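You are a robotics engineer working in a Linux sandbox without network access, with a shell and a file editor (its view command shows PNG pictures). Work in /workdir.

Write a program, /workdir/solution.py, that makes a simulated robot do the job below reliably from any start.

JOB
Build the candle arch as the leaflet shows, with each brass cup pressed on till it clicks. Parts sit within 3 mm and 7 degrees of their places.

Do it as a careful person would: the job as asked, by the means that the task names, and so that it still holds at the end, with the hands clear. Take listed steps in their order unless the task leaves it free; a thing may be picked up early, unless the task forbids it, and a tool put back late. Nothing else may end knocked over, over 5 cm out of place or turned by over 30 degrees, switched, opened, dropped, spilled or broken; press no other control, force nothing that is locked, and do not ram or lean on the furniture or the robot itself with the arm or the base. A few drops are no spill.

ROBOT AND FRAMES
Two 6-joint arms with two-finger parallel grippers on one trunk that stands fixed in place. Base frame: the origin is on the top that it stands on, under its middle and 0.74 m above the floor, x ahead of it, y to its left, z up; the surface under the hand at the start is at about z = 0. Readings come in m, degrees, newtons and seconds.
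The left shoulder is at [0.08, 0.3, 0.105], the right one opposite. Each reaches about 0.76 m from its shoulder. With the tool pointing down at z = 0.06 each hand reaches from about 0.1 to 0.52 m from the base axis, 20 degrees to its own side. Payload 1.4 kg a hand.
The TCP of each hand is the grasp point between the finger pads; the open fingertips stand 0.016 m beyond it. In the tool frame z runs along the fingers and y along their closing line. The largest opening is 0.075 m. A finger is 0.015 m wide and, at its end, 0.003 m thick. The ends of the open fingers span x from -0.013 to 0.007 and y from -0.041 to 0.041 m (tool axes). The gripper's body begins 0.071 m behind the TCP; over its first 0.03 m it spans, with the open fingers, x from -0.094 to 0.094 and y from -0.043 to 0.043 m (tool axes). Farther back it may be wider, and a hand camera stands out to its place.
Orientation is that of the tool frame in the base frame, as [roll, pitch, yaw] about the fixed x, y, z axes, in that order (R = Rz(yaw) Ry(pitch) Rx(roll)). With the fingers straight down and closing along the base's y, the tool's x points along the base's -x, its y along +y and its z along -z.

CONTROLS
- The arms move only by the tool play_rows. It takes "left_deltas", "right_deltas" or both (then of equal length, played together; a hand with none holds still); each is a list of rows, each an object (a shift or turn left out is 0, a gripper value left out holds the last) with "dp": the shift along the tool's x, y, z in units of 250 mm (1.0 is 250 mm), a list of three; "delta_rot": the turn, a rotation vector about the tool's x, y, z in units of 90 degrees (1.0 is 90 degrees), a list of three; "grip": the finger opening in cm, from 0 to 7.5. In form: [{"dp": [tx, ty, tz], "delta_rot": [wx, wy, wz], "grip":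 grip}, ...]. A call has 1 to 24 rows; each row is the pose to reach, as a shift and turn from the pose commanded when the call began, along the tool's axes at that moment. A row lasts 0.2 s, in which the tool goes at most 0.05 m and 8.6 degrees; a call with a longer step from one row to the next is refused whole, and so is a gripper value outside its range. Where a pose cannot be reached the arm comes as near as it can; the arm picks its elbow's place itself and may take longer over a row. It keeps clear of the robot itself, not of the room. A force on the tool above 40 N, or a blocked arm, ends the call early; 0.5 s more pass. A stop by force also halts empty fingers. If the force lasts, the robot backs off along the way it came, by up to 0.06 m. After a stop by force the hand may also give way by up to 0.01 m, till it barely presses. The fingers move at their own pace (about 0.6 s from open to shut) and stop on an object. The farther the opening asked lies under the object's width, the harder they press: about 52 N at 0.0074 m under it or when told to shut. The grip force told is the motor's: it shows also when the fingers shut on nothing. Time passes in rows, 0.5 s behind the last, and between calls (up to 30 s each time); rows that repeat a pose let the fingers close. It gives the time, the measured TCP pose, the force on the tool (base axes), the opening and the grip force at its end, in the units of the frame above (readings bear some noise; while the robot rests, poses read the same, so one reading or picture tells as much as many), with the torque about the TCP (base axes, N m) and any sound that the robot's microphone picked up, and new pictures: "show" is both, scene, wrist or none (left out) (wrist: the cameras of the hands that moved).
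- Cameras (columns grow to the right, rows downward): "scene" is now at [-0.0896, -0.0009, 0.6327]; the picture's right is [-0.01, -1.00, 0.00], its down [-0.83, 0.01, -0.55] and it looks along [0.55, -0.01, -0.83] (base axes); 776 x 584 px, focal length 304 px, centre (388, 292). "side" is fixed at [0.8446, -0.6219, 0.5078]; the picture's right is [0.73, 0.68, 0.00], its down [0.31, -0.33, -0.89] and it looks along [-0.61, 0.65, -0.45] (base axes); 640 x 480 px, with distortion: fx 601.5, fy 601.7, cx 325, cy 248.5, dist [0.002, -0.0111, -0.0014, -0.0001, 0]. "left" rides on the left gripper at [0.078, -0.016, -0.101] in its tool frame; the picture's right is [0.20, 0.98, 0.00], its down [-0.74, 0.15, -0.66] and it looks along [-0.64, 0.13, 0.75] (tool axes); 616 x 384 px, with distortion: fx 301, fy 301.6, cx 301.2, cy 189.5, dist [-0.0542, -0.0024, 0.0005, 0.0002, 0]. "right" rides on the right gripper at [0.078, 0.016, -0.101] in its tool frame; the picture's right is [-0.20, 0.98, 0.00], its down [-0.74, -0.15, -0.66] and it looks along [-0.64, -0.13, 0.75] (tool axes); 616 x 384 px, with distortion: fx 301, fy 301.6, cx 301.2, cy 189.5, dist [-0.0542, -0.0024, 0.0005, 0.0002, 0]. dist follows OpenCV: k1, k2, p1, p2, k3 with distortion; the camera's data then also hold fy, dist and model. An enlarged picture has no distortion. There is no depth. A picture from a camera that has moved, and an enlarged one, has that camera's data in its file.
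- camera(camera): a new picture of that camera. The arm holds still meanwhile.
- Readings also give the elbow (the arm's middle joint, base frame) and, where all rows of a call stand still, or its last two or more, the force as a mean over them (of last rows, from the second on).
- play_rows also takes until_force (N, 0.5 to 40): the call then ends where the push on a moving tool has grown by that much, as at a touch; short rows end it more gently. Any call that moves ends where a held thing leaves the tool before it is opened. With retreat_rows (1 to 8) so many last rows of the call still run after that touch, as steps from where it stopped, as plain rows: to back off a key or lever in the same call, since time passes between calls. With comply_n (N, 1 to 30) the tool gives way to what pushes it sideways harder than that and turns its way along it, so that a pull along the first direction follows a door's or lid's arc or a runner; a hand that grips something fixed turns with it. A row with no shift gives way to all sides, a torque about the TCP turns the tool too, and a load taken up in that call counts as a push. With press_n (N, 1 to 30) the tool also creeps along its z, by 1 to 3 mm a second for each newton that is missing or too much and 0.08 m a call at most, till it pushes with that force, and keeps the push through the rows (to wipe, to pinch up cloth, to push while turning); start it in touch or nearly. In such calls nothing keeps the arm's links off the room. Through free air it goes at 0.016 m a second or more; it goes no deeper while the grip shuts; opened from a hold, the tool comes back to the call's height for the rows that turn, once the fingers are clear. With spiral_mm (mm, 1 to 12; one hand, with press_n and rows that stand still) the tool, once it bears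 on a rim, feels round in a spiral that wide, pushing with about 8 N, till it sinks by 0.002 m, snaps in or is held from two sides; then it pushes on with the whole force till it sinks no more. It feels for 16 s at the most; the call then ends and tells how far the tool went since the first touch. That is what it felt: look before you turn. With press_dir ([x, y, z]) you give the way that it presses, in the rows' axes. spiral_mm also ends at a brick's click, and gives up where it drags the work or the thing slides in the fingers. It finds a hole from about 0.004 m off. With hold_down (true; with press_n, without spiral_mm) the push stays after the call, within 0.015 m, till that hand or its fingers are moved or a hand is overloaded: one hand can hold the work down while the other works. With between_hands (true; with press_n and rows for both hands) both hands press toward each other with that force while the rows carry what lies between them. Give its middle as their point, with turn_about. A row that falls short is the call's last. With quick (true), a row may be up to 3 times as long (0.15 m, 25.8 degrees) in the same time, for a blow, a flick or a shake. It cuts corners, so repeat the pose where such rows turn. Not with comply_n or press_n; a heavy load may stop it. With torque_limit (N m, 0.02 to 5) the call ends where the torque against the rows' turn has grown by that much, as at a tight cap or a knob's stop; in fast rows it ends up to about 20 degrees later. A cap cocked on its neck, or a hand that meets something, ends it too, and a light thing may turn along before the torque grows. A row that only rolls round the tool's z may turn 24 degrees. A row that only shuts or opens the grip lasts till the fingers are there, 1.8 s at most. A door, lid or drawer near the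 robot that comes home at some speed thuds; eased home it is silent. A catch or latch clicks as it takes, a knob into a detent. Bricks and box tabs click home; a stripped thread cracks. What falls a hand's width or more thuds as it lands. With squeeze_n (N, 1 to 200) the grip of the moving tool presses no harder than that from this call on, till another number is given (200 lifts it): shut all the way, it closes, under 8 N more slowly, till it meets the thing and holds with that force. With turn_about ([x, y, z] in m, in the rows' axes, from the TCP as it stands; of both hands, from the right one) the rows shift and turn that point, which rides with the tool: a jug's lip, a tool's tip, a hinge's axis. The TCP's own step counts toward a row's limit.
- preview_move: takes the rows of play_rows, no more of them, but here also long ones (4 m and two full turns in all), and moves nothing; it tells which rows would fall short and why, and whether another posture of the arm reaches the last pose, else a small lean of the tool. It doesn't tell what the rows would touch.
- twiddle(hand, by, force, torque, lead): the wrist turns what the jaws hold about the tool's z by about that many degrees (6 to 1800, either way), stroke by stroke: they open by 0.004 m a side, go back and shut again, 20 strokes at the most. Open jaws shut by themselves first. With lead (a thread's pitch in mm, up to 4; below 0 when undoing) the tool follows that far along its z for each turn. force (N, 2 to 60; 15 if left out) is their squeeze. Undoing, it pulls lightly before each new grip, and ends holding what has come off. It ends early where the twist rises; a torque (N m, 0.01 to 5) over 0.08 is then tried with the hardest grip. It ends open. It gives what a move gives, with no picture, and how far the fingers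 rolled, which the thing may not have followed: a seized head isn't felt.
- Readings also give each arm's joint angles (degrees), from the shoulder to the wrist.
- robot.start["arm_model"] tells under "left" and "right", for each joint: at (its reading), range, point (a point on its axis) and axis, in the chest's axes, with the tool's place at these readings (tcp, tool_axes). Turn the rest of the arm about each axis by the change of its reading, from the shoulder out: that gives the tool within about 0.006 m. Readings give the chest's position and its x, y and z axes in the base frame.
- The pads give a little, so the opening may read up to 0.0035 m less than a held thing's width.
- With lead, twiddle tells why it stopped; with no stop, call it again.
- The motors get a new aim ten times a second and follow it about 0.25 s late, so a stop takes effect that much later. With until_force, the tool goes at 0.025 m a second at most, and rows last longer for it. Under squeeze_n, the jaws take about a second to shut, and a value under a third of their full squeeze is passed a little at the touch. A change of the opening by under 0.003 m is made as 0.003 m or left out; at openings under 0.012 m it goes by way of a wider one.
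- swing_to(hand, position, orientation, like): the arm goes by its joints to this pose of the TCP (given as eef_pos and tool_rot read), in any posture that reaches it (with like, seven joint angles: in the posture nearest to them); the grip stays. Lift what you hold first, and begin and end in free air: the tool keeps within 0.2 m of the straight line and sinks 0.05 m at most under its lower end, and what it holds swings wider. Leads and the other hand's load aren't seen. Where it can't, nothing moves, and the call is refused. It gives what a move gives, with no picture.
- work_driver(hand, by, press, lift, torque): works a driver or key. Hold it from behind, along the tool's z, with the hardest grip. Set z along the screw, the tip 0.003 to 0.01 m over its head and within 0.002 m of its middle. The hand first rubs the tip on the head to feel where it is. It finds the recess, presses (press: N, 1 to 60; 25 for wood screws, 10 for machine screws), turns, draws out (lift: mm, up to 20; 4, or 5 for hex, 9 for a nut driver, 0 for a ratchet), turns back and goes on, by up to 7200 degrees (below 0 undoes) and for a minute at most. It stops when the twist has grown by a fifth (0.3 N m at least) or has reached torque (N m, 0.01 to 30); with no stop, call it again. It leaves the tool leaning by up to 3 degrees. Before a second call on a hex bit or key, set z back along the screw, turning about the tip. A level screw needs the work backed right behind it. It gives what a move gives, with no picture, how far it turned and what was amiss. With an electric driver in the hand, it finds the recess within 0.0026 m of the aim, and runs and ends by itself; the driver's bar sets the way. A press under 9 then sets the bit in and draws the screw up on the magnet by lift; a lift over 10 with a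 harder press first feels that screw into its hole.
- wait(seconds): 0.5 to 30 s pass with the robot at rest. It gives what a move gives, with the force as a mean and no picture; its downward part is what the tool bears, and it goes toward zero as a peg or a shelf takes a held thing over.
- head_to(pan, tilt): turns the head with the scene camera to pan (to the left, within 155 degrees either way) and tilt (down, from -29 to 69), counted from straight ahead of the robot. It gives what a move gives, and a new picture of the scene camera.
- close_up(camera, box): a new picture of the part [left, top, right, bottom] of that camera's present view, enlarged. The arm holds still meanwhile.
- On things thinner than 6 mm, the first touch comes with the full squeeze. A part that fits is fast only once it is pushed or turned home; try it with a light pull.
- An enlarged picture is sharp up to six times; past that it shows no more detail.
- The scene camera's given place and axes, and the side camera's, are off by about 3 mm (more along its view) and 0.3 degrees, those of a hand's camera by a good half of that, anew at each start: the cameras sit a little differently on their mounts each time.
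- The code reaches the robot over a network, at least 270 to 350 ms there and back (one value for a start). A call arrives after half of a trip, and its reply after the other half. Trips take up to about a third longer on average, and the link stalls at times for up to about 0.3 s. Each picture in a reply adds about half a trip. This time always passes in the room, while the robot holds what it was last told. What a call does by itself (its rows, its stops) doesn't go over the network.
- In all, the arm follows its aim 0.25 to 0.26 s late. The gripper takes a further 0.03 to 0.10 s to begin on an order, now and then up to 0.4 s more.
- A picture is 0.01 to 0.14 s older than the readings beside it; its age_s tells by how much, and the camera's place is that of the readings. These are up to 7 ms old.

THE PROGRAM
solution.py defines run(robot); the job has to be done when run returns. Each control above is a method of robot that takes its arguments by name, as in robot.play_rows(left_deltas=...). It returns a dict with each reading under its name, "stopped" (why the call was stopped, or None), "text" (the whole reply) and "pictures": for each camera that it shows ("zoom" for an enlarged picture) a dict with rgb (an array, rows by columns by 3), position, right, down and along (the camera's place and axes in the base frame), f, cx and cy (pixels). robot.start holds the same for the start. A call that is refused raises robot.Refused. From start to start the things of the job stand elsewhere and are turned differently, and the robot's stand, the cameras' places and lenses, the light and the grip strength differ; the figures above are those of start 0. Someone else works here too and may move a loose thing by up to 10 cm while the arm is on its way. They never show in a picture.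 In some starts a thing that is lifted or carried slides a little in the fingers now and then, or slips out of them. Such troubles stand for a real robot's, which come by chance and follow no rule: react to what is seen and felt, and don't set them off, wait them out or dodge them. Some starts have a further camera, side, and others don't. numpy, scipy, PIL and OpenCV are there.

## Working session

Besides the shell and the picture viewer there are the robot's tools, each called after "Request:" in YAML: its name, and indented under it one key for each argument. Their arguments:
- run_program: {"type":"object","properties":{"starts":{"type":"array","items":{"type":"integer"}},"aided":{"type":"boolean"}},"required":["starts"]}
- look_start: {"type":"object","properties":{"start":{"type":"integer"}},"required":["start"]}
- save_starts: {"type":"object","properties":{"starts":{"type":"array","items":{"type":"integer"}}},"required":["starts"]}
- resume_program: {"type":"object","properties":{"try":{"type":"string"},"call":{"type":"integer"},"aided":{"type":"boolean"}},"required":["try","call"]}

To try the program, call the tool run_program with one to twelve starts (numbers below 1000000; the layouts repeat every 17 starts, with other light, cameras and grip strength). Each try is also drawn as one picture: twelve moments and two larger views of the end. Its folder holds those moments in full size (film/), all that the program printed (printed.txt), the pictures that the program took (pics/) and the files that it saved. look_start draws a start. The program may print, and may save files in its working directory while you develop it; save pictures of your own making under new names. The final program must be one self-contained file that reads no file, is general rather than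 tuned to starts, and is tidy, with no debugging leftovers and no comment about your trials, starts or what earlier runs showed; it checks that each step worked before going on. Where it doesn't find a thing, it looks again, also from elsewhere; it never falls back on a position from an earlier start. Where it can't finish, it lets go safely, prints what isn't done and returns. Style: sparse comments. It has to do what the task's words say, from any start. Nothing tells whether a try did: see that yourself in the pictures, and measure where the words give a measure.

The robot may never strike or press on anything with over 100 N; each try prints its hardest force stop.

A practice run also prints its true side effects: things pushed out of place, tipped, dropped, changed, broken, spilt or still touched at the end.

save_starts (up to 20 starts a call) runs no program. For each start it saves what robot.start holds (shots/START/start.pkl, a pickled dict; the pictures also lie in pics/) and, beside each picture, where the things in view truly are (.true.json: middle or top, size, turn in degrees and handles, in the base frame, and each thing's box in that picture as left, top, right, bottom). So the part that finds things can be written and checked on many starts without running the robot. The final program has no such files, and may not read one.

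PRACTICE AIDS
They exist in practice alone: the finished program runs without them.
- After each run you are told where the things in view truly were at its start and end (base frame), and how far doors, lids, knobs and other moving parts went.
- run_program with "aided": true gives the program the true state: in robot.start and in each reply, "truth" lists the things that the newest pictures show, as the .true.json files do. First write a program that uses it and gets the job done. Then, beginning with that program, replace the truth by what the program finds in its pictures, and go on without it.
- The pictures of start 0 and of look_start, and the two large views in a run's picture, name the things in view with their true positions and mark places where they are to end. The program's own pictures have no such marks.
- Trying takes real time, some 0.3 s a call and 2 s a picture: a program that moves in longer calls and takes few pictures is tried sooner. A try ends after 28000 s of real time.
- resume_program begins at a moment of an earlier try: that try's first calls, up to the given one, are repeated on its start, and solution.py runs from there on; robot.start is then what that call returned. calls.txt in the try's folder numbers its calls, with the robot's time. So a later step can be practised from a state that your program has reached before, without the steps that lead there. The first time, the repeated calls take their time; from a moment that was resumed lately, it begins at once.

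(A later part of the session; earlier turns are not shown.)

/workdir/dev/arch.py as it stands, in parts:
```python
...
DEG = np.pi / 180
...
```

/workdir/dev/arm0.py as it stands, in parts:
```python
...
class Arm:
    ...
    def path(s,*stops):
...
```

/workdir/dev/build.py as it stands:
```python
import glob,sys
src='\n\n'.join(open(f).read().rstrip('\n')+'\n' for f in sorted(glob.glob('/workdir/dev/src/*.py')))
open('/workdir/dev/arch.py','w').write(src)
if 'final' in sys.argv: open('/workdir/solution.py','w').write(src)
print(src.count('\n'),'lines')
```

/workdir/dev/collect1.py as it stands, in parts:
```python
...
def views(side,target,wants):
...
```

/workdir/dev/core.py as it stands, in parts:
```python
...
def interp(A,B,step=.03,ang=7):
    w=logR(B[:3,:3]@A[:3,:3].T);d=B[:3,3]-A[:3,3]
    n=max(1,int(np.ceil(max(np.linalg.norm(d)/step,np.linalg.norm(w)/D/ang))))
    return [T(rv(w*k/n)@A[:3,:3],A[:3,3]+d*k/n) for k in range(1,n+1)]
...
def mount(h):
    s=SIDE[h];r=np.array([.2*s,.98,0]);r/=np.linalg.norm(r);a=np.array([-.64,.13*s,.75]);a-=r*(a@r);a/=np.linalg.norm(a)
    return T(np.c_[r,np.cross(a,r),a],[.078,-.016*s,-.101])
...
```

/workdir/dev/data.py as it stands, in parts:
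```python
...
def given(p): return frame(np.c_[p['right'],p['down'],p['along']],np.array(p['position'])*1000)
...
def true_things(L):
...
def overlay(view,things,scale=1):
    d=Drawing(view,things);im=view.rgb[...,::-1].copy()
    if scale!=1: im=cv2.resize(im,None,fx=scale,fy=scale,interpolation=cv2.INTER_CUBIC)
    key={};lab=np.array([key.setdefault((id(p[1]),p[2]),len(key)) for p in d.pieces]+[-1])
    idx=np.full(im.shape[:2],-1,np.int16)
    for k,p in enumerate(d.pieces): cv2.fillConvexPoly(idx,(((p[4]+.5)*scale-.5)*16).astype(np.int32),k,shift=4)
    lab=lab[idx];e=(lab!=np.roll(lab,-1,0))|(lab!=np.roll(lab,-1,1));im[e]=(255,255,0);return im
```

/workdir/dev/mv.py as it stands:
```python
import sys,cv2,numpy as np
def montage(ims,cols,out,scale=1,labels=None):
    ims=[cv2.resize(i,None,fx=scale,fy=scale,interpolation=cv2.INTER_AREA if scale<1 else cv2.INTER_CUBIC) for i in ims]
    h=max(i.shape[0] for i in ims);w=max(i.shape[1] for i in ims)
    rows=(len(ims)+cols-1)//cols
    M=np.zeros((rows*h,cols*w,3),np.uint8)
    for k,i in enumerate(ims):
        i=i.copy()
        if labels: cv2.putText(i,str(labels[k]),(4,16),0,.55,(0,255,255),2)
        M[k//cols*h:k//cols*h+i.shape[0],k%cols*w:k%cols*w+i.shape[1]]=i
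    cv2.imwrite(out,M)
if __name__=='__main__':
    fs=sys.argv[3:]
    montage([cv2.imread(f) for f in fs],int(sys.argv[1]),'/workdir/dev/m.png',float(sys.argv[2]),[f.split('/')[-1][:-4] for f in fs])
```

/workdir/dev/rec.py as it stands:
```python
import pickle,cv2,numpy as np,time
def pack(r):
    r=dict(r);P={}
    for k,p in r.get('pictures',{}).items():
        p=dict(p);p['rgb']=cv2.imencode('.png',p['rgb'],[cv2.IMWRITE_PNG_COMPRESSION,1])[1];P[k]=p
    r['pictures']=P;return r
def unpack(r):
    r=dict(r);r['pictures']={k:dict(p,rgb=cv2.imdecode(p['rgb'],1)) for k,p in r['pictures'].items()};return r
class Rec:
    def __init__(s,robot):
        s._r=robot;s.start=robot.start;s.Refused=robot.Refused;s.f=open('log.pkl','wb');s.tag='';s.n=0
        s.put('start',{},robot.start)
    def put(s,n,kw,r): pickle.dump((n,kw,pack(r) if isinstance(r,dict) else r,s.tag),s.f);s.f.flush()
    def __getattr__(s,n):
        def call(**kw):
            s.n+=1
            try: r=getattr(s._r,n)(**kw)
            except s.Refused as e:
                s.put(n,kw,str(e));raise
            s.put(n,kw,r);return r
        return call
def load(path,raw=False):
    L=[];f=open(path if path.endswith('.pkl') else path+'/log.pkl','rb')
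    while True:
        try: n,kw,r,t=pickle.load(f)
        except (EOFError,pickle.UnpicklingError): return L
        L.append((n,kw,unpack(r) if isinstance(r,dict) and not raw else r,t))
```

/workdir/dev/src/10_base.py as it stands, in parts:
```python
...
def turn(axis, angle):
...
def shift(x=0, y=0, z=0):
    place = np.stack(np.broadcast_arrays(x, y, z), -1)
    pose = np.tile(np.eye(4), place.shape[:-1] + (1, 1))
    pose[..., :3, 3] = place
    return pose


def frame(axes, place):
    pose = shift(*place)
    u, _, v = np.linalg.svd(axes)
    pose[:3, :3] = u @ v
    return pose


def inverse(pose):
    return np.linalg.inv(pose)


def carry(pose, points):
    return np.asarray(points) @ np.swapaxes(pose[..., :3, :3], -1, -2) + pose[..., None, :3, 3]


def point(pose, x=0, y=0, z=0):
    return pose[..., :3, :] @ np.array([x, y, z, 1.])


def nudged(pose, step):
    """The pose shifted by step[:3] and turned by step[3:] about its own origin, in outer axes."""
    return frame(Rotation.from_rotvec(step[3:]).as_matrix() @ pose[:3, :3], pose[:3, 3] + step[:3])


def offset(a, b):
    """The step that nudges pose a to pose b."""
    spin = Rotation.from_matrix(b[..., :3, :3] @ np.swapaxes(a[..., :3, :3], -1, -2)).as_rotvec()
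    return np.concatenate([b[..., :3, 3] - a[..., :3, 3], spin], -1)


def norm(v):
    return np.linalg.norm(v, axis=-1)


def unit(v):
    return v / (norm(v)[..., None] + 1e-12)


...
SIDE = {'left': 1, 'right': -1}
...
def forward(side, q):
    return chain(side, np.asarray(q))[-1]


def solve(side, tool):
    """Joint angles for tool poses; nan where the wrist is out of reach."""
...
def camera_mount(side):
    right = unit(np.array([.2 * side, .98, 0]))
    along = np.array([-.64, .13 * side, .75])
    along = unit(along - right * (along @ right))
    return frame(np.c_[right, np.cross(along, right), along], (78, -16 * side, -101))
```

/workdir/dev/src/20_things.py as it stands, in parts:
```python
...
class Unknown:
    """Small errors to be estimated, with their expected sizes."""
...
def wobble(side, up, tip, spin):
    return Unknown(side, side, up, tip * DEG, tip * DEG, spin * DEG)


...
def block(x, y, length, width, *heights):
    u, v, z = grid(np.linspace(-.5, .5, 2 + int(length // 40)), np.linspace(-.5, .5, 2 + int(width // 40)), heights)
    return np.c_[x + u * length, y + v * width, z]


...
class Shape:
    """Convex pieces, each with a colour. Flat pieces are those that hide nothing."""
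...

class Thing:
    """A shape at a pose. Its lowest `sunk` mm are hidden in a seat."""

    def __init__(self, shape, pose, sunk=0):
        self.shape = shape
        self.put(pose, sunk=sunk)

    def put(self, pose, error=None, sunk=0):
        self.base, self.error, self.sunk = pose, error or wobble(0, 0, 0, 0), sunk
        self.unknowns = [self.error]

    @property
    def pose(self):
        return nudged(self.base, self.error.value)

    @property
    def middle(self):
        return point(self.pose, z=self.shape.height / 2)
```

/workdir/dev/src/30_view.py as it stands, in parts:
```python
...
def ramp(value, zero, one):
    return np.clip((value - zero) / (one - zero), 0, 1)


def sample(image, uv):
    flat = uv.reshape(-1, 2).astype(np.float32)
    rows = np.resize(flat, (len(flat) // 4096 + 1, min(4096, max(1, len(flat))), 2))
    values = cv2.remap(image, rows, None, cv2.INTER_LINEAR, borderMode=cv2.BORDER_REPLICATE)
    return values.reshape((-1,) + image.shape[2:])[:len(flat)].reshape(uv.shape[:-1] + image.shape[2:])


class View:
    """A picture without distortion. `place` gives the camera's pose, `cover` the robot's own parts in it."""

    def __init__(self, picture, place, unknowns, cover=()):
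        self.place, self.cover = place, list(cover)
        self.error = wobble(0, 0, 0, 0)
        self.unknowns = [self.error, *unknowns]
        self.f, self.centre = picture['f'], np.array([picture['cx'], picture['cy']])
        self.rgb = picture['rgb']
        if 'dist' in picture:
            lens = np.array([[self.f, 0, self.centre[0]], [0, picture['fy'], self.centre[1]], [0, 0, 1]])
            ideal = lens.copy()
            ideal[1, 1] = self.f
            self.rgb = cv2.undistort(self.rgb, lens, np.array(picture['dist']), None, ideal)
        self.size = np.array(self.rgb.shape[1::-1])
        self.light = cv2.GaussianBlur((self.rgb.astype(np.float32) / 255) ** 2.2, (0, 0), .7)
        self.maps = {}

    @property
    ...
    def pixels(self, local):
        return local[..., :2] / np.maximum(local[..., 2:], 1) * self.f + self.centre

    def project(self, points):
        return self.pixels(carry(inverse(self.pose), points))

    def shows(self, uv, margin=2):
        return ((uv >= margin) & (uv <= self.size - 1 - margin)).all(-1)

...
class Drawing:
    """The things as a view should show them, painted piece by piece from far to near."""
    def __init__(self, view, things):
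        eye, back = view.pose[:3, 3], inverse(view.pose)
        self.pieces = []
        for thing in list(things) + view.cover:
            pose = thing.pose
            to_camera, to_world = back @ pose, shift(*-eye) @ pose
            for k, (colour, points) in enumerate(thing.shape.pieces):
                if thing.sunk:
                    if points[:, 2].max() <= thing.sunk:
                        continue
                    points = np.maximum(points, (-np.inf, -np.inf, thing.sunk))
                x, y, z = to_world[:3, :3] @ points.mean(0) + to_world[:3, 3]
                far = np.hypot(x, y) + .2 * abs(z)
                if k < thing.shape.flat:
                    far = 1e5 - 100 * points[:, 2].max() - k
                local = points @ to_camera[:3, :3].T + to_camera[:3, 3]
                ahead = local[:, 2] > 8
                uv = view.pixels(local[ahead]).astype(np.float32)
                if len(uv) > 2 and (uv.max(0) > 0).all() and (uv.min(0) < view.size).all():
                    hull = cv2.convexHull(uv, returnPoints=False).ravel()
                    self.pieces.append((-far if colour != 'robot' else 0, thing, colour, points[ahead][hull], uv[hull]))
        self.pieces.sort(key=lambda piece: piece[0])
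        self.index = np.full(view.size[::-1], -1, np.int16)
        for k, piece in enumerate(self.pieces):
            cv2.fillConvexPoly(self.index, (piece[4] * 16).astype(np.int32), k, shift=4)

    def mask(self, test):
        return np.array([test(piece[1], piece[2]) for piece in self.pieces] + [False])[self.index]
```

View /workdir/dev/m.png

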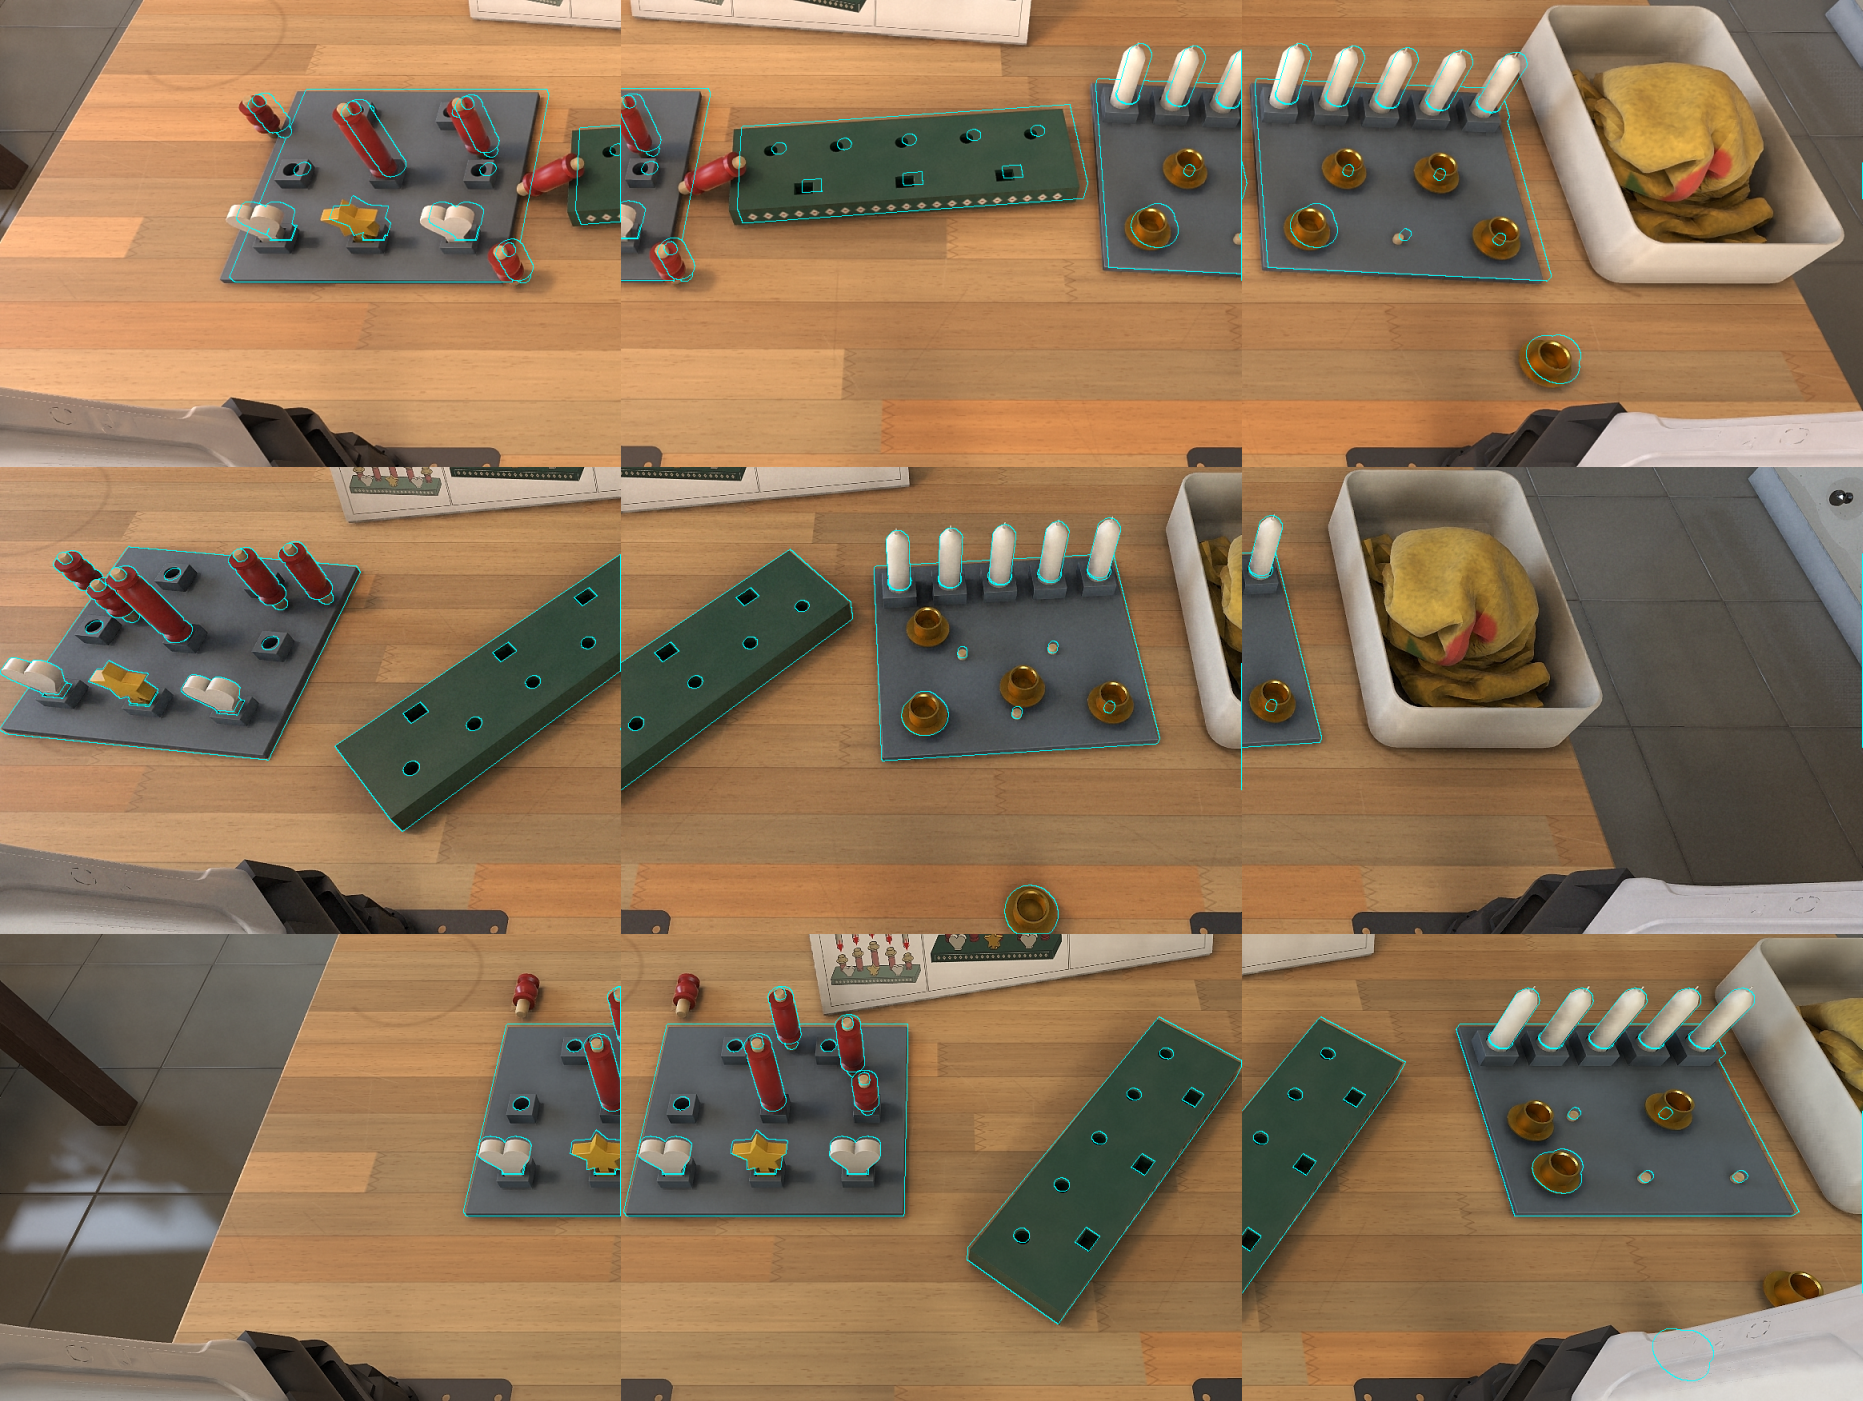

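```bash
cd /workdir; cat > dev/col1.py <<'EOF'
import sys;sys.path.insert(0,'/workdir/dev')
from data import *
import collections
S=collections.defaultdict(list)
for run in sorted(glob.glob('runs/010_start*')):
    L=load(run);th=true_things(L);per=collections.defaultdict(list)
    for n,k,r,t in L:
        if t=='tile':
            p=r['pictures']['zoom'];g=given(p);v=View(p,lambda g=g:g,[]);d=Drawing(v,th)
            im=cv2.GaussianBlur(v.rgb,(0,0),1)
            for c in ('red','green','slate','white','yellow','brass'):
                m=cv2.erode(d.mask(lambda t,k:k==c).astype(np.uint8),np.ones((13,13)))>0
                per[c].append(im[m])
            uv=v.project(np.c_[np.random.uniform(150,450,4000),np.random.uniform(-250,450,4000),np.zeros(4000)]);uv=uv[v.shows(uv)].astype(int)
            free=cv2.erode((d.index<0).astype(np.uint8),np.ones((31,31)))>0
            per['wood'].append(im[uv[:,1],uv[:,0]][free[uv[:,1],uv[:,0]]])
    print(run[-7:],*[f'{c}:{np.median(np.vstack(x),0).astype(int)}' for c,x in per.items()])
    for c,x in per.items():
        x=np.vstack(x);S[c].append(x[np.random.randint(len(x),size=500)])
im=np.full((800,1600,3),255,np.uint8)
col=dict(red=(0,0,255),green=(0,140,0),slate=(255,80,0),white=(120,120,120),yellow=(0,220,220),brass=(200,0,200),wood=(0,110,200))
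for c,x in S.items():
    x=np.log(np.vstack(x)+8.);a=x[:,0]-x[:,1];b=x[:,1]-x[:,2]
    for u,v,l in zip(a,b,np.exp(x[:,1])):
        cv2.circle(im,(int(250+u*300),int(650-v*300)),1,col[c]);cv2.circle(im,(int(1000+v*300),int(790-l*3)),1,col[c])
for k in np.arange(-.5,2.1,.5):
    cv2.line(im,(int(250+k*300),0),(int(250+k*300),800),(200,200,200));cv2.line(im,(0,int(650-k*300)),(800,int(650-k*300)),(200,200,200));cv2.line(im,(int(1000+k*300),0),(int(1000+k*300),800),(200,200,200))
cv2.imwrite('dev/m.png',im)
EOF
python3 dev/col1.py
```

```text
_start0 red:[111  37  28] green:[62 79 61] slate:[90 89 87] white:[213 190 165] yellow:[174 120  39] brass:[105  65  13] wood:[194 138  90]
_start1 red:[112  33  27] green:[58 76 62] slate:[88 90 93] white:[200 182 166] yellow:[180 132  42] brass:[99 60  8] wood:[178 132  89]
start10 red:[76 27 23] green:[48 67 54] slate:[72 78 81] white:[160 154 139] yellow:[147 111  36] brass:[82 52  7] wood:[152 116  77]
start11 red:[97 28 23] green:[54 73 59] slate:[80 83 84] white:[195 182 162] yellow:[174 127  44] brass:[89 59 13] wood:[156 116  77]
start13 red:[127  39  33] green:[62 82 67] slate:[92 94 96] white:[207 189 170] yellow:[184 133  43] brass:[107  64   9] wood:[191 139  94]
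start14 red:[108  33  28] green:[64 81 65] slate:[85 88 90] white:[202 187 167] yellow:[157 112  35] brass:[100  61   9] wood:[176 131  87]
start16 red:[104  29  22] green:[61 73 55] slate:[91 86 84] white:[218 183 156] yellow:[177 117  35] brass:[104  60   9] wood:[184 126  80]
_start2 red:[108  32  27] green:[50 69 55] slate:[80 84 85] white:[190 177 156] yellow:[163 122  35] brass:[184 179 178] wood:[167 126  83]
_start3 red:[93 31 25] green:[43 61 51] slate:[66 73 78] white:[152 148 135] yellow:[117  86  27] brass:[73 47  6] wood:[140 108  74]
_start6 red:[108  35  29] green:[51 72 60] slate:[80 86 90] white:[168 159 144] yellow:[154 114  35] brass:[93 61 11] wood:[178 138  94]
_start7 red:[93 29 24] green:[56 75 62] slate:[81 86 90] white:[203 188 170] yellow:[169 123  41] brass:[88 55 10] wood:[169 128  88]
_start9 red:[81 26 22] green:[57 76 62] slate:[83 87 90] white:[204 189 173] yellow:[149 107  38] brass:[-9223372036854775808 -9223372036854775808 -9223372036854775808] wood:[174 132  90]
numpy/_core/fromnumeric.py:3860: RuntimeWarning: Mean of empty slice.
  return _methods._mean(a, axis=axis, dtype=dtype,
numpy/_core/_methods.py:136: RuntimeWarning: invalid value encountered in divide
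  ret = um.true_divide(
/workdir/dev/col1.py:17: RuntimeWarning: invalid value encountered in cast
  print(run[-7:],*[f'{c}:{np.median(np.vstack(x),0).astype(int)}' for c,x in per.items()])
Traceback (most recent call last):
  File "/workdir/dev/col1.py", line 19, in <module>
    x=np.vstack(x);S[c].append(x[np.random.randint(len(x),size=500)])
                                 ~~~~~~~~~~~~~~~~~^^^^^^^^^^^^^^^^^
  File "numpy/random/mtrand.pyx", line 796, in numpy.random.mtrand.RandomState.randint
  File "numpy/random/_bounded_integers.pyx", line 1334, in numpy.random._bounded_integers._rand_int64
ValueError: high <= 0
```

View /workdir/dev/m.png

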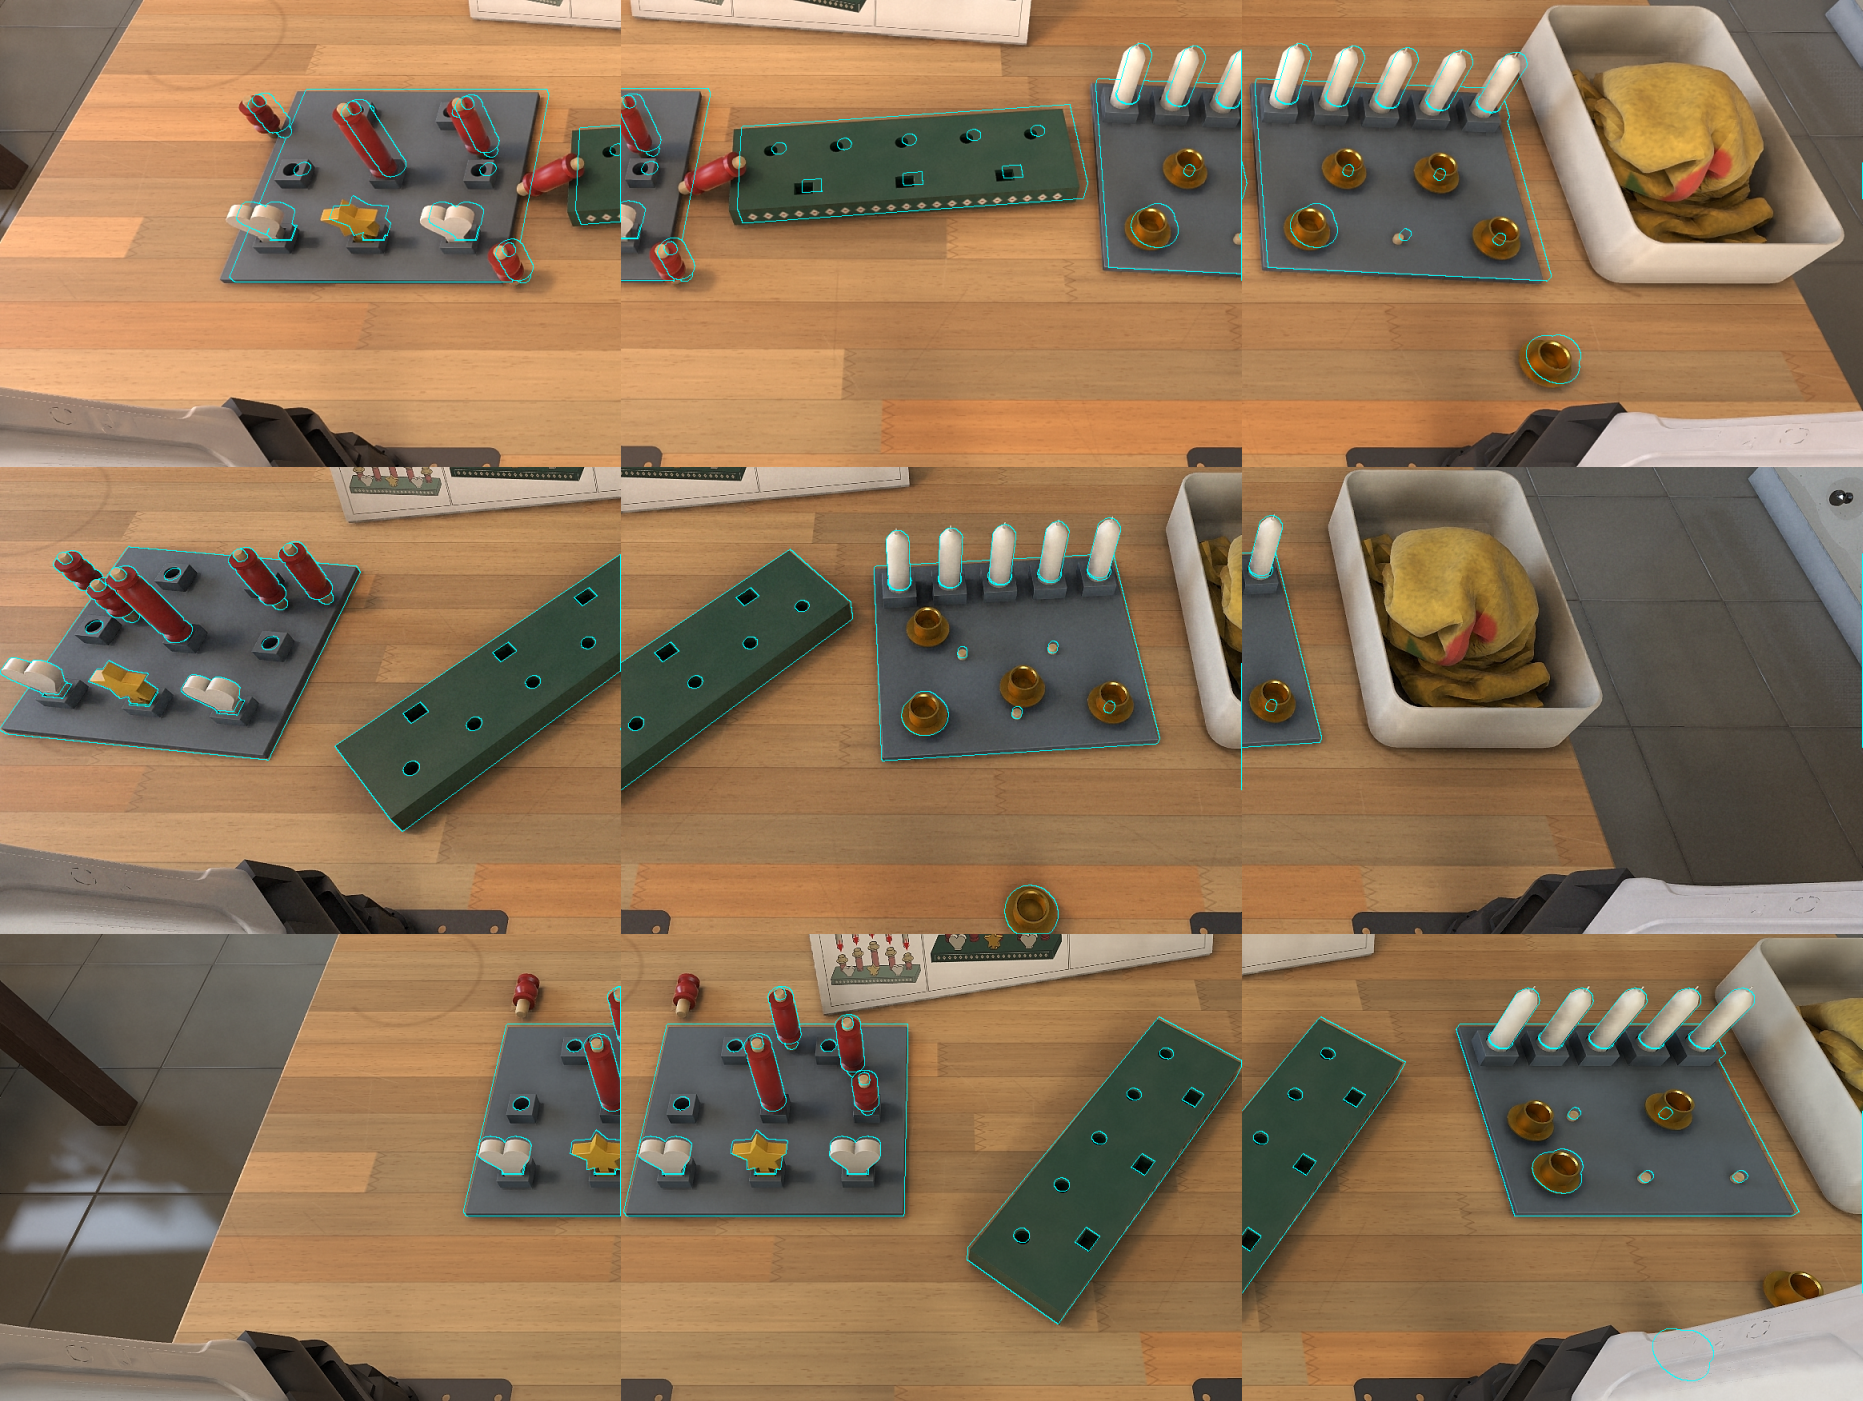

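```bash
cd /workdir/dev/src
python3 - <<'EOF'
s=open('30_view.py').read()
s=s.replace("""        self.maps = {}
""","""        self.maps = colour_maps(self.rgb)
""")
s=s.replace("""class View:""",'''def colour_maps(rgb):
    """How much each pixel looks like each material, judged against the wood of the table."""
    r, g, b = np.log(cv2.GaussianBlur(rgb.astype(np.float32), (0, 0), .8) + 8).transpose(2, 0, 1)
    warm, gold = r - g, g - b
    wood = (abs(warm - .3) < .14) & (abs(gold - .38) < .17) & (r > 4.4)
    if wood.mean() > .04:
        warm, gold = warm + .29 - np.median(warm[wood]), gold + .37 - np.median(gold[wood])
        r = r + 5.2 - np.median(r[wood])
    red, brass, pale = ramp(warm - gold, .1, .5), ramp(gold, .55, .9), ramp(warm + gold, .55, .33)
    maps = {'red': red, 'brass': brass, 'yellow': ramp(gold, .5, .8), 'hole': g / -.6, 'robot': r / -.6,
            'green': ramp(warm, .2, -.12), 'slate': ramp(warm + gold, .5, .15) * ramp(r, 5.3, 5.05),
            'white': pale * ramp(r, 4.6, 4.9) * ramp(warm, -.12, -.04),
            'beech': ramp(warm + gold, .15, .35) * (1 - red) * (1 - brass)}
    return {colour: image.astype(np.float16) for colour, image in maps.items()}


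class View:''')
s=s.replace("""    def shows(""","""    def looks(self, colour, uv):
        u, v = np.moveaxis(np.clip(uv + .5, 0, self.size - 1).astype(int), -1, 0)
        return self.maps[colour][v, u].astype(np.float32)

    def contrast(self, colour, uv, across):
        return np.clip(self.looks(colour, uv - across) - self.looks(colour, uv + across), 0, 1)

    def shows(""")
s=s.replace("        self.pieces = []\n","        self.view, self.pieces = view, []\n")
s+='''
    def edges(self, things):
        """Visible points on the outlines of the things, where the colour changes."""
        view, found = self.view, {}
        colours = np.array([piece[2] for piece in self.pieces] + [''])
        for k, (_, thing, colour, points, uv) in enumerate(self.pieces):
            if thing not in things:
                continue
            run = np.roll(uv, -1, 0) - uv
            way = np.r_[0, np.cumsum(np.minimum(norm(run), 600))]
            count = int(np.clip(way[-1] / 3, 8, 160 if colour in ('green', 'slate') else 50))
            side, share = np.divmod(np.interp((np.arange(count) + .5) * way[-1] / count, way, np.arange(len(way))), 1)
            side = side.astype(int)
            at = points[side] + share[:, None] * (np.roll(points, -1, 0) - points)[side]
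            normal, seen = unit(run[side, ::-1] * (1, -1)), view.project(carry(thing.pose, at))
            u, v = np.clip(seen + .5 + normal * np.array([-1.5, 2.5])[:, None, None], 0, view.size - 1).astype(int).T
            inner, outer = self.index[v, u].T
            keep = view.shows(seen, 5) & (colours[inner] == colour) & (colours[outer] != colour) & (outer < k)
            found.setdefault((thing, colour), []).append(np.c_[at, normal][keep])
        found = {key: np.vstack(rows) for key, rows in found.items()}
        return [Outline(view, *key, rows[:, :3], rows[:, 3:]) for key, rows in found.items() if len(rows)]


class Outline:
    """Edge points of one colour on one thing in one view."""

    def __init__(self, view, thing, colour, points, normal):
        self.view, self.thing, self.colour, self.normal = view, thing, colour, normal
        eye, pose = view.pose, thing.pose
        world = carry(pose, points)
        local = carry(inverse(eye), world)
        self.uv, self.scale = view.pixels(local), view.f / local[:, 2]
        flow = (eye[:3, :2].T - (local[:, :2] / local[:, 2:])[..., None] * eye[:3, 2]) * self.scale[:, None, None]
        self.flows = {thing: np.concatenate([flow, np.cross((world - pose[:3, 3])[:, None], flow)], -1),
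                      view: -np.concatenate([flow, np.cross((world - eye[:3, 3])[:, None], flow)], -1)}

    def match(self, reach):
        """How many pixels out the real edge lies, and how sure that is."""
        view, normal = self.view, self.normal[:, None]
        reach = np.maximum(2.5, reach * self.scale)[:, None]
        steps = np.arange(-np.ceil(reach.max()) - 2, np.ceil(reach.max()) + 2.1, .5)
        line = self.uv[:, None] + normal * steps[:, None]
        profile = sum(sample(view.light, line + k * normal[..., ::-1] * (1, -1)) for k in (-1, 0, 1)) / 3
        slope = norm(profile[:, 3:] - profile[:, :-3]) / (norm(profile).mean(1, keepdims=True) + .01)
        steps, line = steps[1:-2] + .25, line[:, 1:-2] + normal / 4
        right = view.contrast(self.colour, line, 2.2 * normal) + .3 * (self.colour == 'beech')
        peak = (slope >= np.roll(slope, 1, 1)) & (slope > np.roll(slope, -1, 1)) & (abs(steps) <= reach)
        score = peak * ramp(slope, .04, .14) * ramp(right, .12, .45)
        rows, best = np.arange(len(line)), (score * np.sqrt(slope) * np.exp(-(steps / reach) ** 2)).argmax(1)
        best = np.clip(best, 1, len(steps) - 2)
        before, top, after = (slope[rows, best + k] for k in (-1, 0, 1))
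        miss = steps[best] + np.clip((before - after) / np.minimum(before - 2 * top + after, -1e-6) / 4, -.5, .5)
        return miss, score[rows, best]
'''
open('30_view.py','w').write(s)
EOF
cat > 40_fit.py <<'EOF'
# ---------------------------------------------------------------- fitting

RANDOM = np.random.default_rng(0)


def climb(score, seeds, spread, rounds=5, count=400, shrink=.6):
    """Random search around the best seeds so far. Gives the best point and its score."""
    spread, values = np.array(spread, float), score(seeds)
    for _ in range(rounds):
        best = np.argsort(-values)[:8]
        tries = seeds[RANDOM.choice(best, count)] + RANDOM.normal(size=(count, len(spread))) * spread
        seeds, values = np.vstack([seeds[best], tries]), np.r_[values[best], score(tries)]
        spread *= shrink
    return seeds[values.argmax()], values.max()


class Fit:
    """Adjusts unknowns until the outlines of the things lie on the edges in the views."""

    def __init__(self, views, things, unknowns, others=()):
        self.views, self.things = views, things
        self.scene = list(things) + [thing for thing in others if thing not in things]
        self.free = [(u, k) for u in dict.fromkeys(unknowns) for k in np.flatnonzero(u.sigma)]
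        self.support, self.spread = {}, None

    def value(self):
        return np.array([u.value[k] / u.sigma[k] for u, k in self.free])

    def step(self, change):
        for (u, k), amount in zip(self.free, change):
            u.value[k] += amount * u.sigma[k]

    def basis(self, body):
        pose, basis = body.pose, np.zeros((6, len(self.free)))
        for column, (u, k) in enumerate(self.free):
            if u in body.unknowns:
                u.value[k] += .01 * u.sigma[k]
                basis[:, column] = offset(pose, body.pose) / .01
                u.value[k] -= .01 * u.sigma[k]
        return basis

    def outlines(self):
        """Each outline, with the pixels that its points move for each unknown."""
        outlines = [o for view in self.views for o in Drawing(view, self.scene).edges(self.things + view.marks)]
        bases = {body: self.basis(body) for body in {body for o in outlines for body in o.flows}}
        return [(o, sum(flow @ bases[body] for body, flow in o.flows.items())) for o in outlines]

    def search(self, *widths):
        """Coarse search, with edges taken as that many mm wide in turn."""
        spread = 1.
        for width in widths:
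            outlines = self.outlines()
            thin, value = 1 + sum(len(o.uv) for o, _ in outlines) // 700, self.value()

            def score(changes):
                total = -.002 * ((value + changes) ** 2).sum(1)
                for o, flow in outlines:
                    uv = o.uv[::thin] + np.einsum('nik,ck->cni', flow[::thin], changes, optimize=True)
                    across = (o.normal * np.maximum(2, width * o.scale)[:, None])[::thin]
                    total += o.view.contrast(o.colour, uv, across).sum(1) * thin / points
                return total
            points = sum(len(o.uv) for o, _ in outlines)
            seeds = np.vstack([0 * value, RANDOM.normal(size=(900, len(value))) * spread])
            self.step(climb(score, seeds, [spread / 2.5] * len(value), 3, 300)[0])
            spread /= 3
        return self

    def refine(self, *reaches):
        """Least squares, looking for each edge within that many mm in turn."""
        for reach in reaches:
            outlines = self.outlines()
            self.support = {}
            if not outlines:
                break
            slope = np.vstack([np.einsum('ni,nik->nk', o.normal, flow) for o, flow in outlines])
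            miss, sure = np.hstack([o.match(reach) for o, _ in outlines])
            scale = np.hstack([o.scale for o, _ in outlines])
            noise, slack = np.hypot(1, .45 * scale), np.hypot(.9, .4 * reach * scale)
            value, change = self.value(), np.zeros(len(self.free))
            for _ in range(6):
                weight = sure / (1 + ((miss - slope @ change) / slack) ** 2) ** 2
                pull = slope.T * (weight / noise ** 2)
                self.spread = np.linalg.inv(pull @ slope + np.eye(len(value)))
                change = self.spread @ (pull @ miss - value)
            self.step(change)
            close = sure * (abs(miss - slope @ change) < np.hypot(1.3, .6 * scale))
            for (o, _), hits in zip(outlines, np.split(close, np.cumsum([len(o.uv) for o, _ in outlines]))):
                self.support[o.view, o.thing, o.colour] = hits
        return self

    def share(self, thing=None, view=None, colour=None):
        """The share of the expected edge points that was found."""
        hits = [h for key, h in self.support.items() if all(a is None or a == b for a, b in zip((view, thing, colour), key))]
        return sum(map(np.sum, hits)) / (sum(map(len, hits)) + 4)

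    def doubt(self, body):
        basis = self.basis(body)
        return basis @ self.spread @ basis.T
EOF
sed -i 's/self.place, self.cover = place, list(cover)/self.place, self.cover, self.marks = place, list(cover), []/' 30_view.py
cd /workdir; python3 dev/build.py; python3 - <<'EOF'
import sys,time;sys.path.insert(0,'/workdir/dev')
from data import *
for s in (0,11):
    L=load(f'runs/010_start{s}');th=true_things(L);E=wobble(4,6,.4,.4);V=[]
    t0=time.time()
    for n,k,r,t in L:
        if t=='tile':
            p=r['pictures']['zoom'];g=given(p);V.append(View(p,lambda g=g:nudged(g,E.value),[E]))
    t1=time.time();f=Fit(V,th,[E]).search(4,2);t2=time.time();f.refine(3,1.5,1,.7);t3=time.time()
    print(E.value/[1,1,1,DEG,DEG,DEG],t1-t0,t2-t1,t3-t2,[(t.shape.name,round(float(f.share(t)),2)) for t in th])
ims=[]
for n,k,r,t in L:
    if t in('left open','left gap 0','right gap 36'): ims.append(r['pictures']['zoom']['rgb'][...,::-1] if 'zoom' in r['pictures'] else None)
ims=[overlay(V[0],th,2)[150:800,:1000],overlay(V[1],th,2)[50:700,550:1550]]
montage(ims,2,'dev/m.png',.95)
EOF
```

```text
506 lines
[ 1.81 -3.88 -1.52 -0.28 -0.14 -0.01] 0.0976862907409668 0.21427106857299805 0.25040245056152344 [('foot', 0.95), ('short column', 0.77), ('tall column', 0.9), ('medium column', 0.93), ('short column', 0.84), ('heart', 0.7), ('star', 0.74), ('heart', 0.86), ('candle', 0.79), ('candle', 0.75), ('candle', 0.77), ('candle', 0.7), ('candle', 0.7), ('cup', 0.78), ('cup', 0.77), ('wood tray', 0.8), ('candle tray', 0.8)]
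[ 0.57 -2.66  0.96  0.04  0.04  0.13] 0.1097872257232666 0.20726561546325684 0.22499895095825195 [('foot', 0.97), ('short column', 0.9), ('medium column', 0.91), ('tall column', 0.85), ('medium column', 0.9), ('short column', 0.84), ('heart', 0.62), ('star', 0.63), ('heart', 0.77), ('candle', 0.78), ('candle', 0.74), ('candle', 0.79), ('candle', 0.79), ('candle', 0.82), ('cup', 0.76), ('cup', 0.79), ('wood tray', 0.72), ('candle tray', 0.75)]
```

View /workdir/dev/m.png

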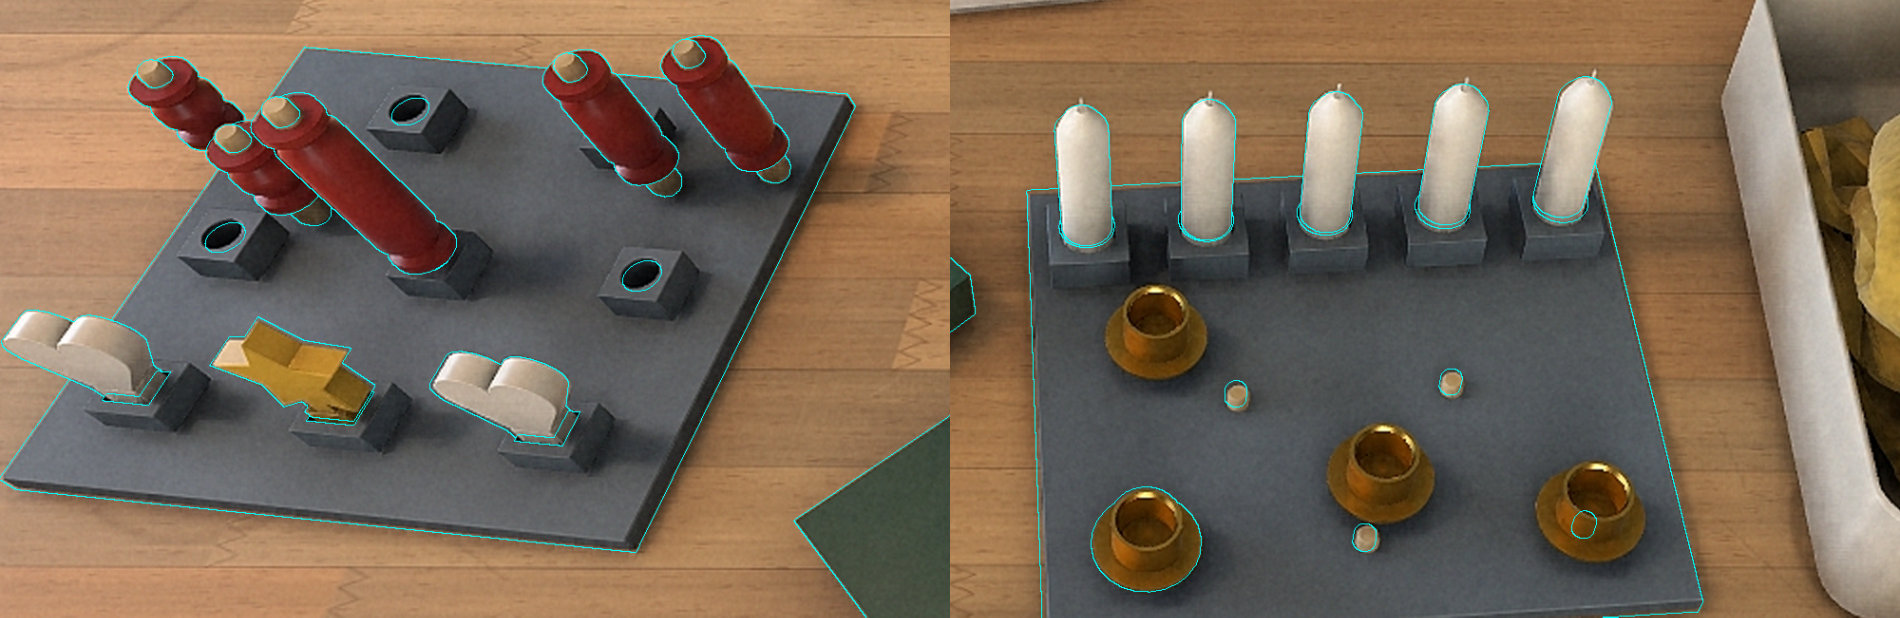

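```bash
cd /workdir/dev/src
python3 - <<'EOF'
s=open('10_base.py').read()
s=s.replace("""    return frame(Rotation.from_rotvec(step[3:]).as_matrix() @ pose[:3, :3], pose[:3, 3] + step[:3])
""","""    pose = pose.copy()
    pose[:3, :3] = cv2.Rodrigues(np.array(step[3:], float))[0] @ pose[:3, :3]
    pose[:3, 3] += step[:3]
    return pose
""")
open('10_base.py','w').write(s)
s=open('20_things.py').read()
i=s.index('class Thing:')
s=s[:i]+'''FINGER_TIP = [(x, y, 16) for x in (-5, 6.5) for y in (0, 3)]
FINGER_WAIST = [(x, y, -10) for x in (-29, 6.5) for y in (.5, 8)]
FINGER_ROOT = [(x, y, -55) for x in (-72, 6.5) for y in (2, 30)]
FINGER_HEEL = [(x, y, -71) for x in (-90, 6.5) for y in (2, 24)]
FINGERS = [Shape('finger', 'robot', [('robot', np.array(points) * (1, side, 1)) for points in (
    FINGER_TIP + FINGER_WAIST, FINGER_WAIST + FINGER_ROOT + FINGER_HEEL)]) for side in (1, -1)]
PALM = Shape('palm', 'robot', [('robot', block(-43, 0, 102, 88, -66, -110))])


class Body:
    """A pose, given in the frame of its parent, with an error that may be estimated."""

    def __init__(self, base, error=None, parent=None):
        self.put(base, error, parent)

    def put(self, base, error=None, parent=None):
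        self.base, self.error, self.parent = base, error or wobble(0, 0, 0, 0), parent

    @property
    def local(self):
        return nudged(self.base, self.error.value)

    @property
    def pose(self):
        return self.parent.pose @ self.local if self.parent else self.local

    @property
    def unknowns(self):
        return [self.error] + (self.parent.unknowns if self.parent else [])


class Thing(Body):
    """A shape at a pose. Its lowest `sunk` mm are hidden in a seat."""

    def __init__(self, shape, base, error=None, parent=None, sunk=0):
        super().__init__(base, error, parent)
        self.shape, self.sunk = shape, sunk

    @property
    def middle(self):
        return point(self.pose, z=self.shape.height / 2)


class Posture(Body):
    """The tool of an arm at one reading."""

    def __init__(self, side, read, zero, gap):
        super().__init__(None, wobble(.7, .7, .15, .15))
        self.side, self.read, self.zero, self.gap = side, read, zero, gap
        self.known_for = None

    @property
    def local(self):
        if not np.array_equal(self.known_for, self.zero.value):
            self.known_for = self.zero.value.copy()
            self.base = forward(self.side, self.read + self.zero.value)
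        return super().local

    @property
    def unknowns(self):
        return [self.error, self.zero]

    def hand(self):
        return [Thing(finger, shift(y=side * self.gap / 2), parent=self) for finger, side in zip(FINGERS, (1, -1))] \\
            + [Thing(PALM, np.eye(4), parent=self)]
'''
open('20_things.py','w').write(s)
s=open('30_view.py').read()
i=s.index('class View:');j=s.index("        self.f, self.centre")
s=s[:i]+'''class View(Body):
    """A picture without distortion. `cover` holds the robot's own parts in it."""

    def __init__(self, picture, base, error, parent=None, cover=()):
        super().__init__(base, error, parent)
        self.cover = list(cover)
'''+s[j:]
s=s.replace('''    @property
    def pose(self):
        return nudged(self.place(), self.error.value)

''','')
open('30_view.py','w').write(s)
s=open('40_fit.py').read()
s=s.replace("self.things + view.marks","self.things").replace("[thing for thing in others if thing not in things]","[thing for thing in others if thing not in things]")
s=s.replace("self.scene = list(things) + [thing for thing in others if thing not in things]","self.scene = [thing for thing in dict.fromkeys([*things, *others]) if thing.shape.colour != 'robot']")
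open('40_fit.py','w').write(s)
EOF
cat >> ../data.py <<'EOF'
def read_q(r,h): return solve(SIDE[h],frame(Rotation.from_euler('xyz',r[h+'_tool_rot'],degrees=True).as_matrix(),np.array(r[h+'_eef_pos'])*1000))
class Cal:
    def __init__(s):
        s.zero={h:Unknown(*np.array([1,1,1,3,2,5])*DEG) for h in SIDE};s.mount={h:wobble(1.8,1.8,.2,.2) for h in SIDE};s.scene=wobble(3.5,5,.35,.35)
def all_views(L,cal):
    V=[];last=L[0][2]
    for n,k,r,t in L[1:]:
        if not isinstance(r,dict): continue
        if 'left_eef_pos' in r: last=r
        for c,p in r['pictures'].items():
            c=k.get('camera',c)
            if c=='scene': v=View(p,given(p),cal.scene)
            else:
                po=Posture(SIDE[c],read_q(last,c),cal.zero[c],last[c+'_finger_gap']*1000)
                v=View(p,inverse(forward(SIDE[c],po.read))@given(p),cal.mount[c],po,po.hand())
            v.tag,v.cam=t,c;V.append(v)
    return V
EOF
cd /workdir; python3 dev/build.py; python3 - <<'EOF'
import sys,time;sys.path.insert(0,'/workdir/dev')
from data import *
L=load(f'runs/010_start3');V=all_views(L,Cal())
B=np.array([v.base for v in V if v.cam=='left']);print(B.mean(0)[:3].round(4).tolist(),B.std(0).max(),offset(camera_mount(1),B[0]))
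B=np.array([v.base for v in V if v.cam=='right']);print(B.mean(0)[:3].round(4).tolist())
montage([overlay(v,[]) for v in V if v.tag in('left view 1','left open','left gap 0','left gap 36','right open','right gap 36')],3,'dev/m.png',1)
EOF
```

```text
551 lines
[[0.2038, -0.7382, -0.6431, 77.674], [0.979, 0.1541, 0.1335, -16.5339], [0.0005, -0.6568, 0.7541, -100.4684]] 0.4315635236304696 [ 0.11  0.4   0.29 -0.    0.   -0.  ]
[[-0.2016, -0.7392, -0.6426, 78.1851], [0.9795, -0.1517, -0.1327, 15.8764], [0.0006, -0.6561, 0.7546, -100.7952]]
```

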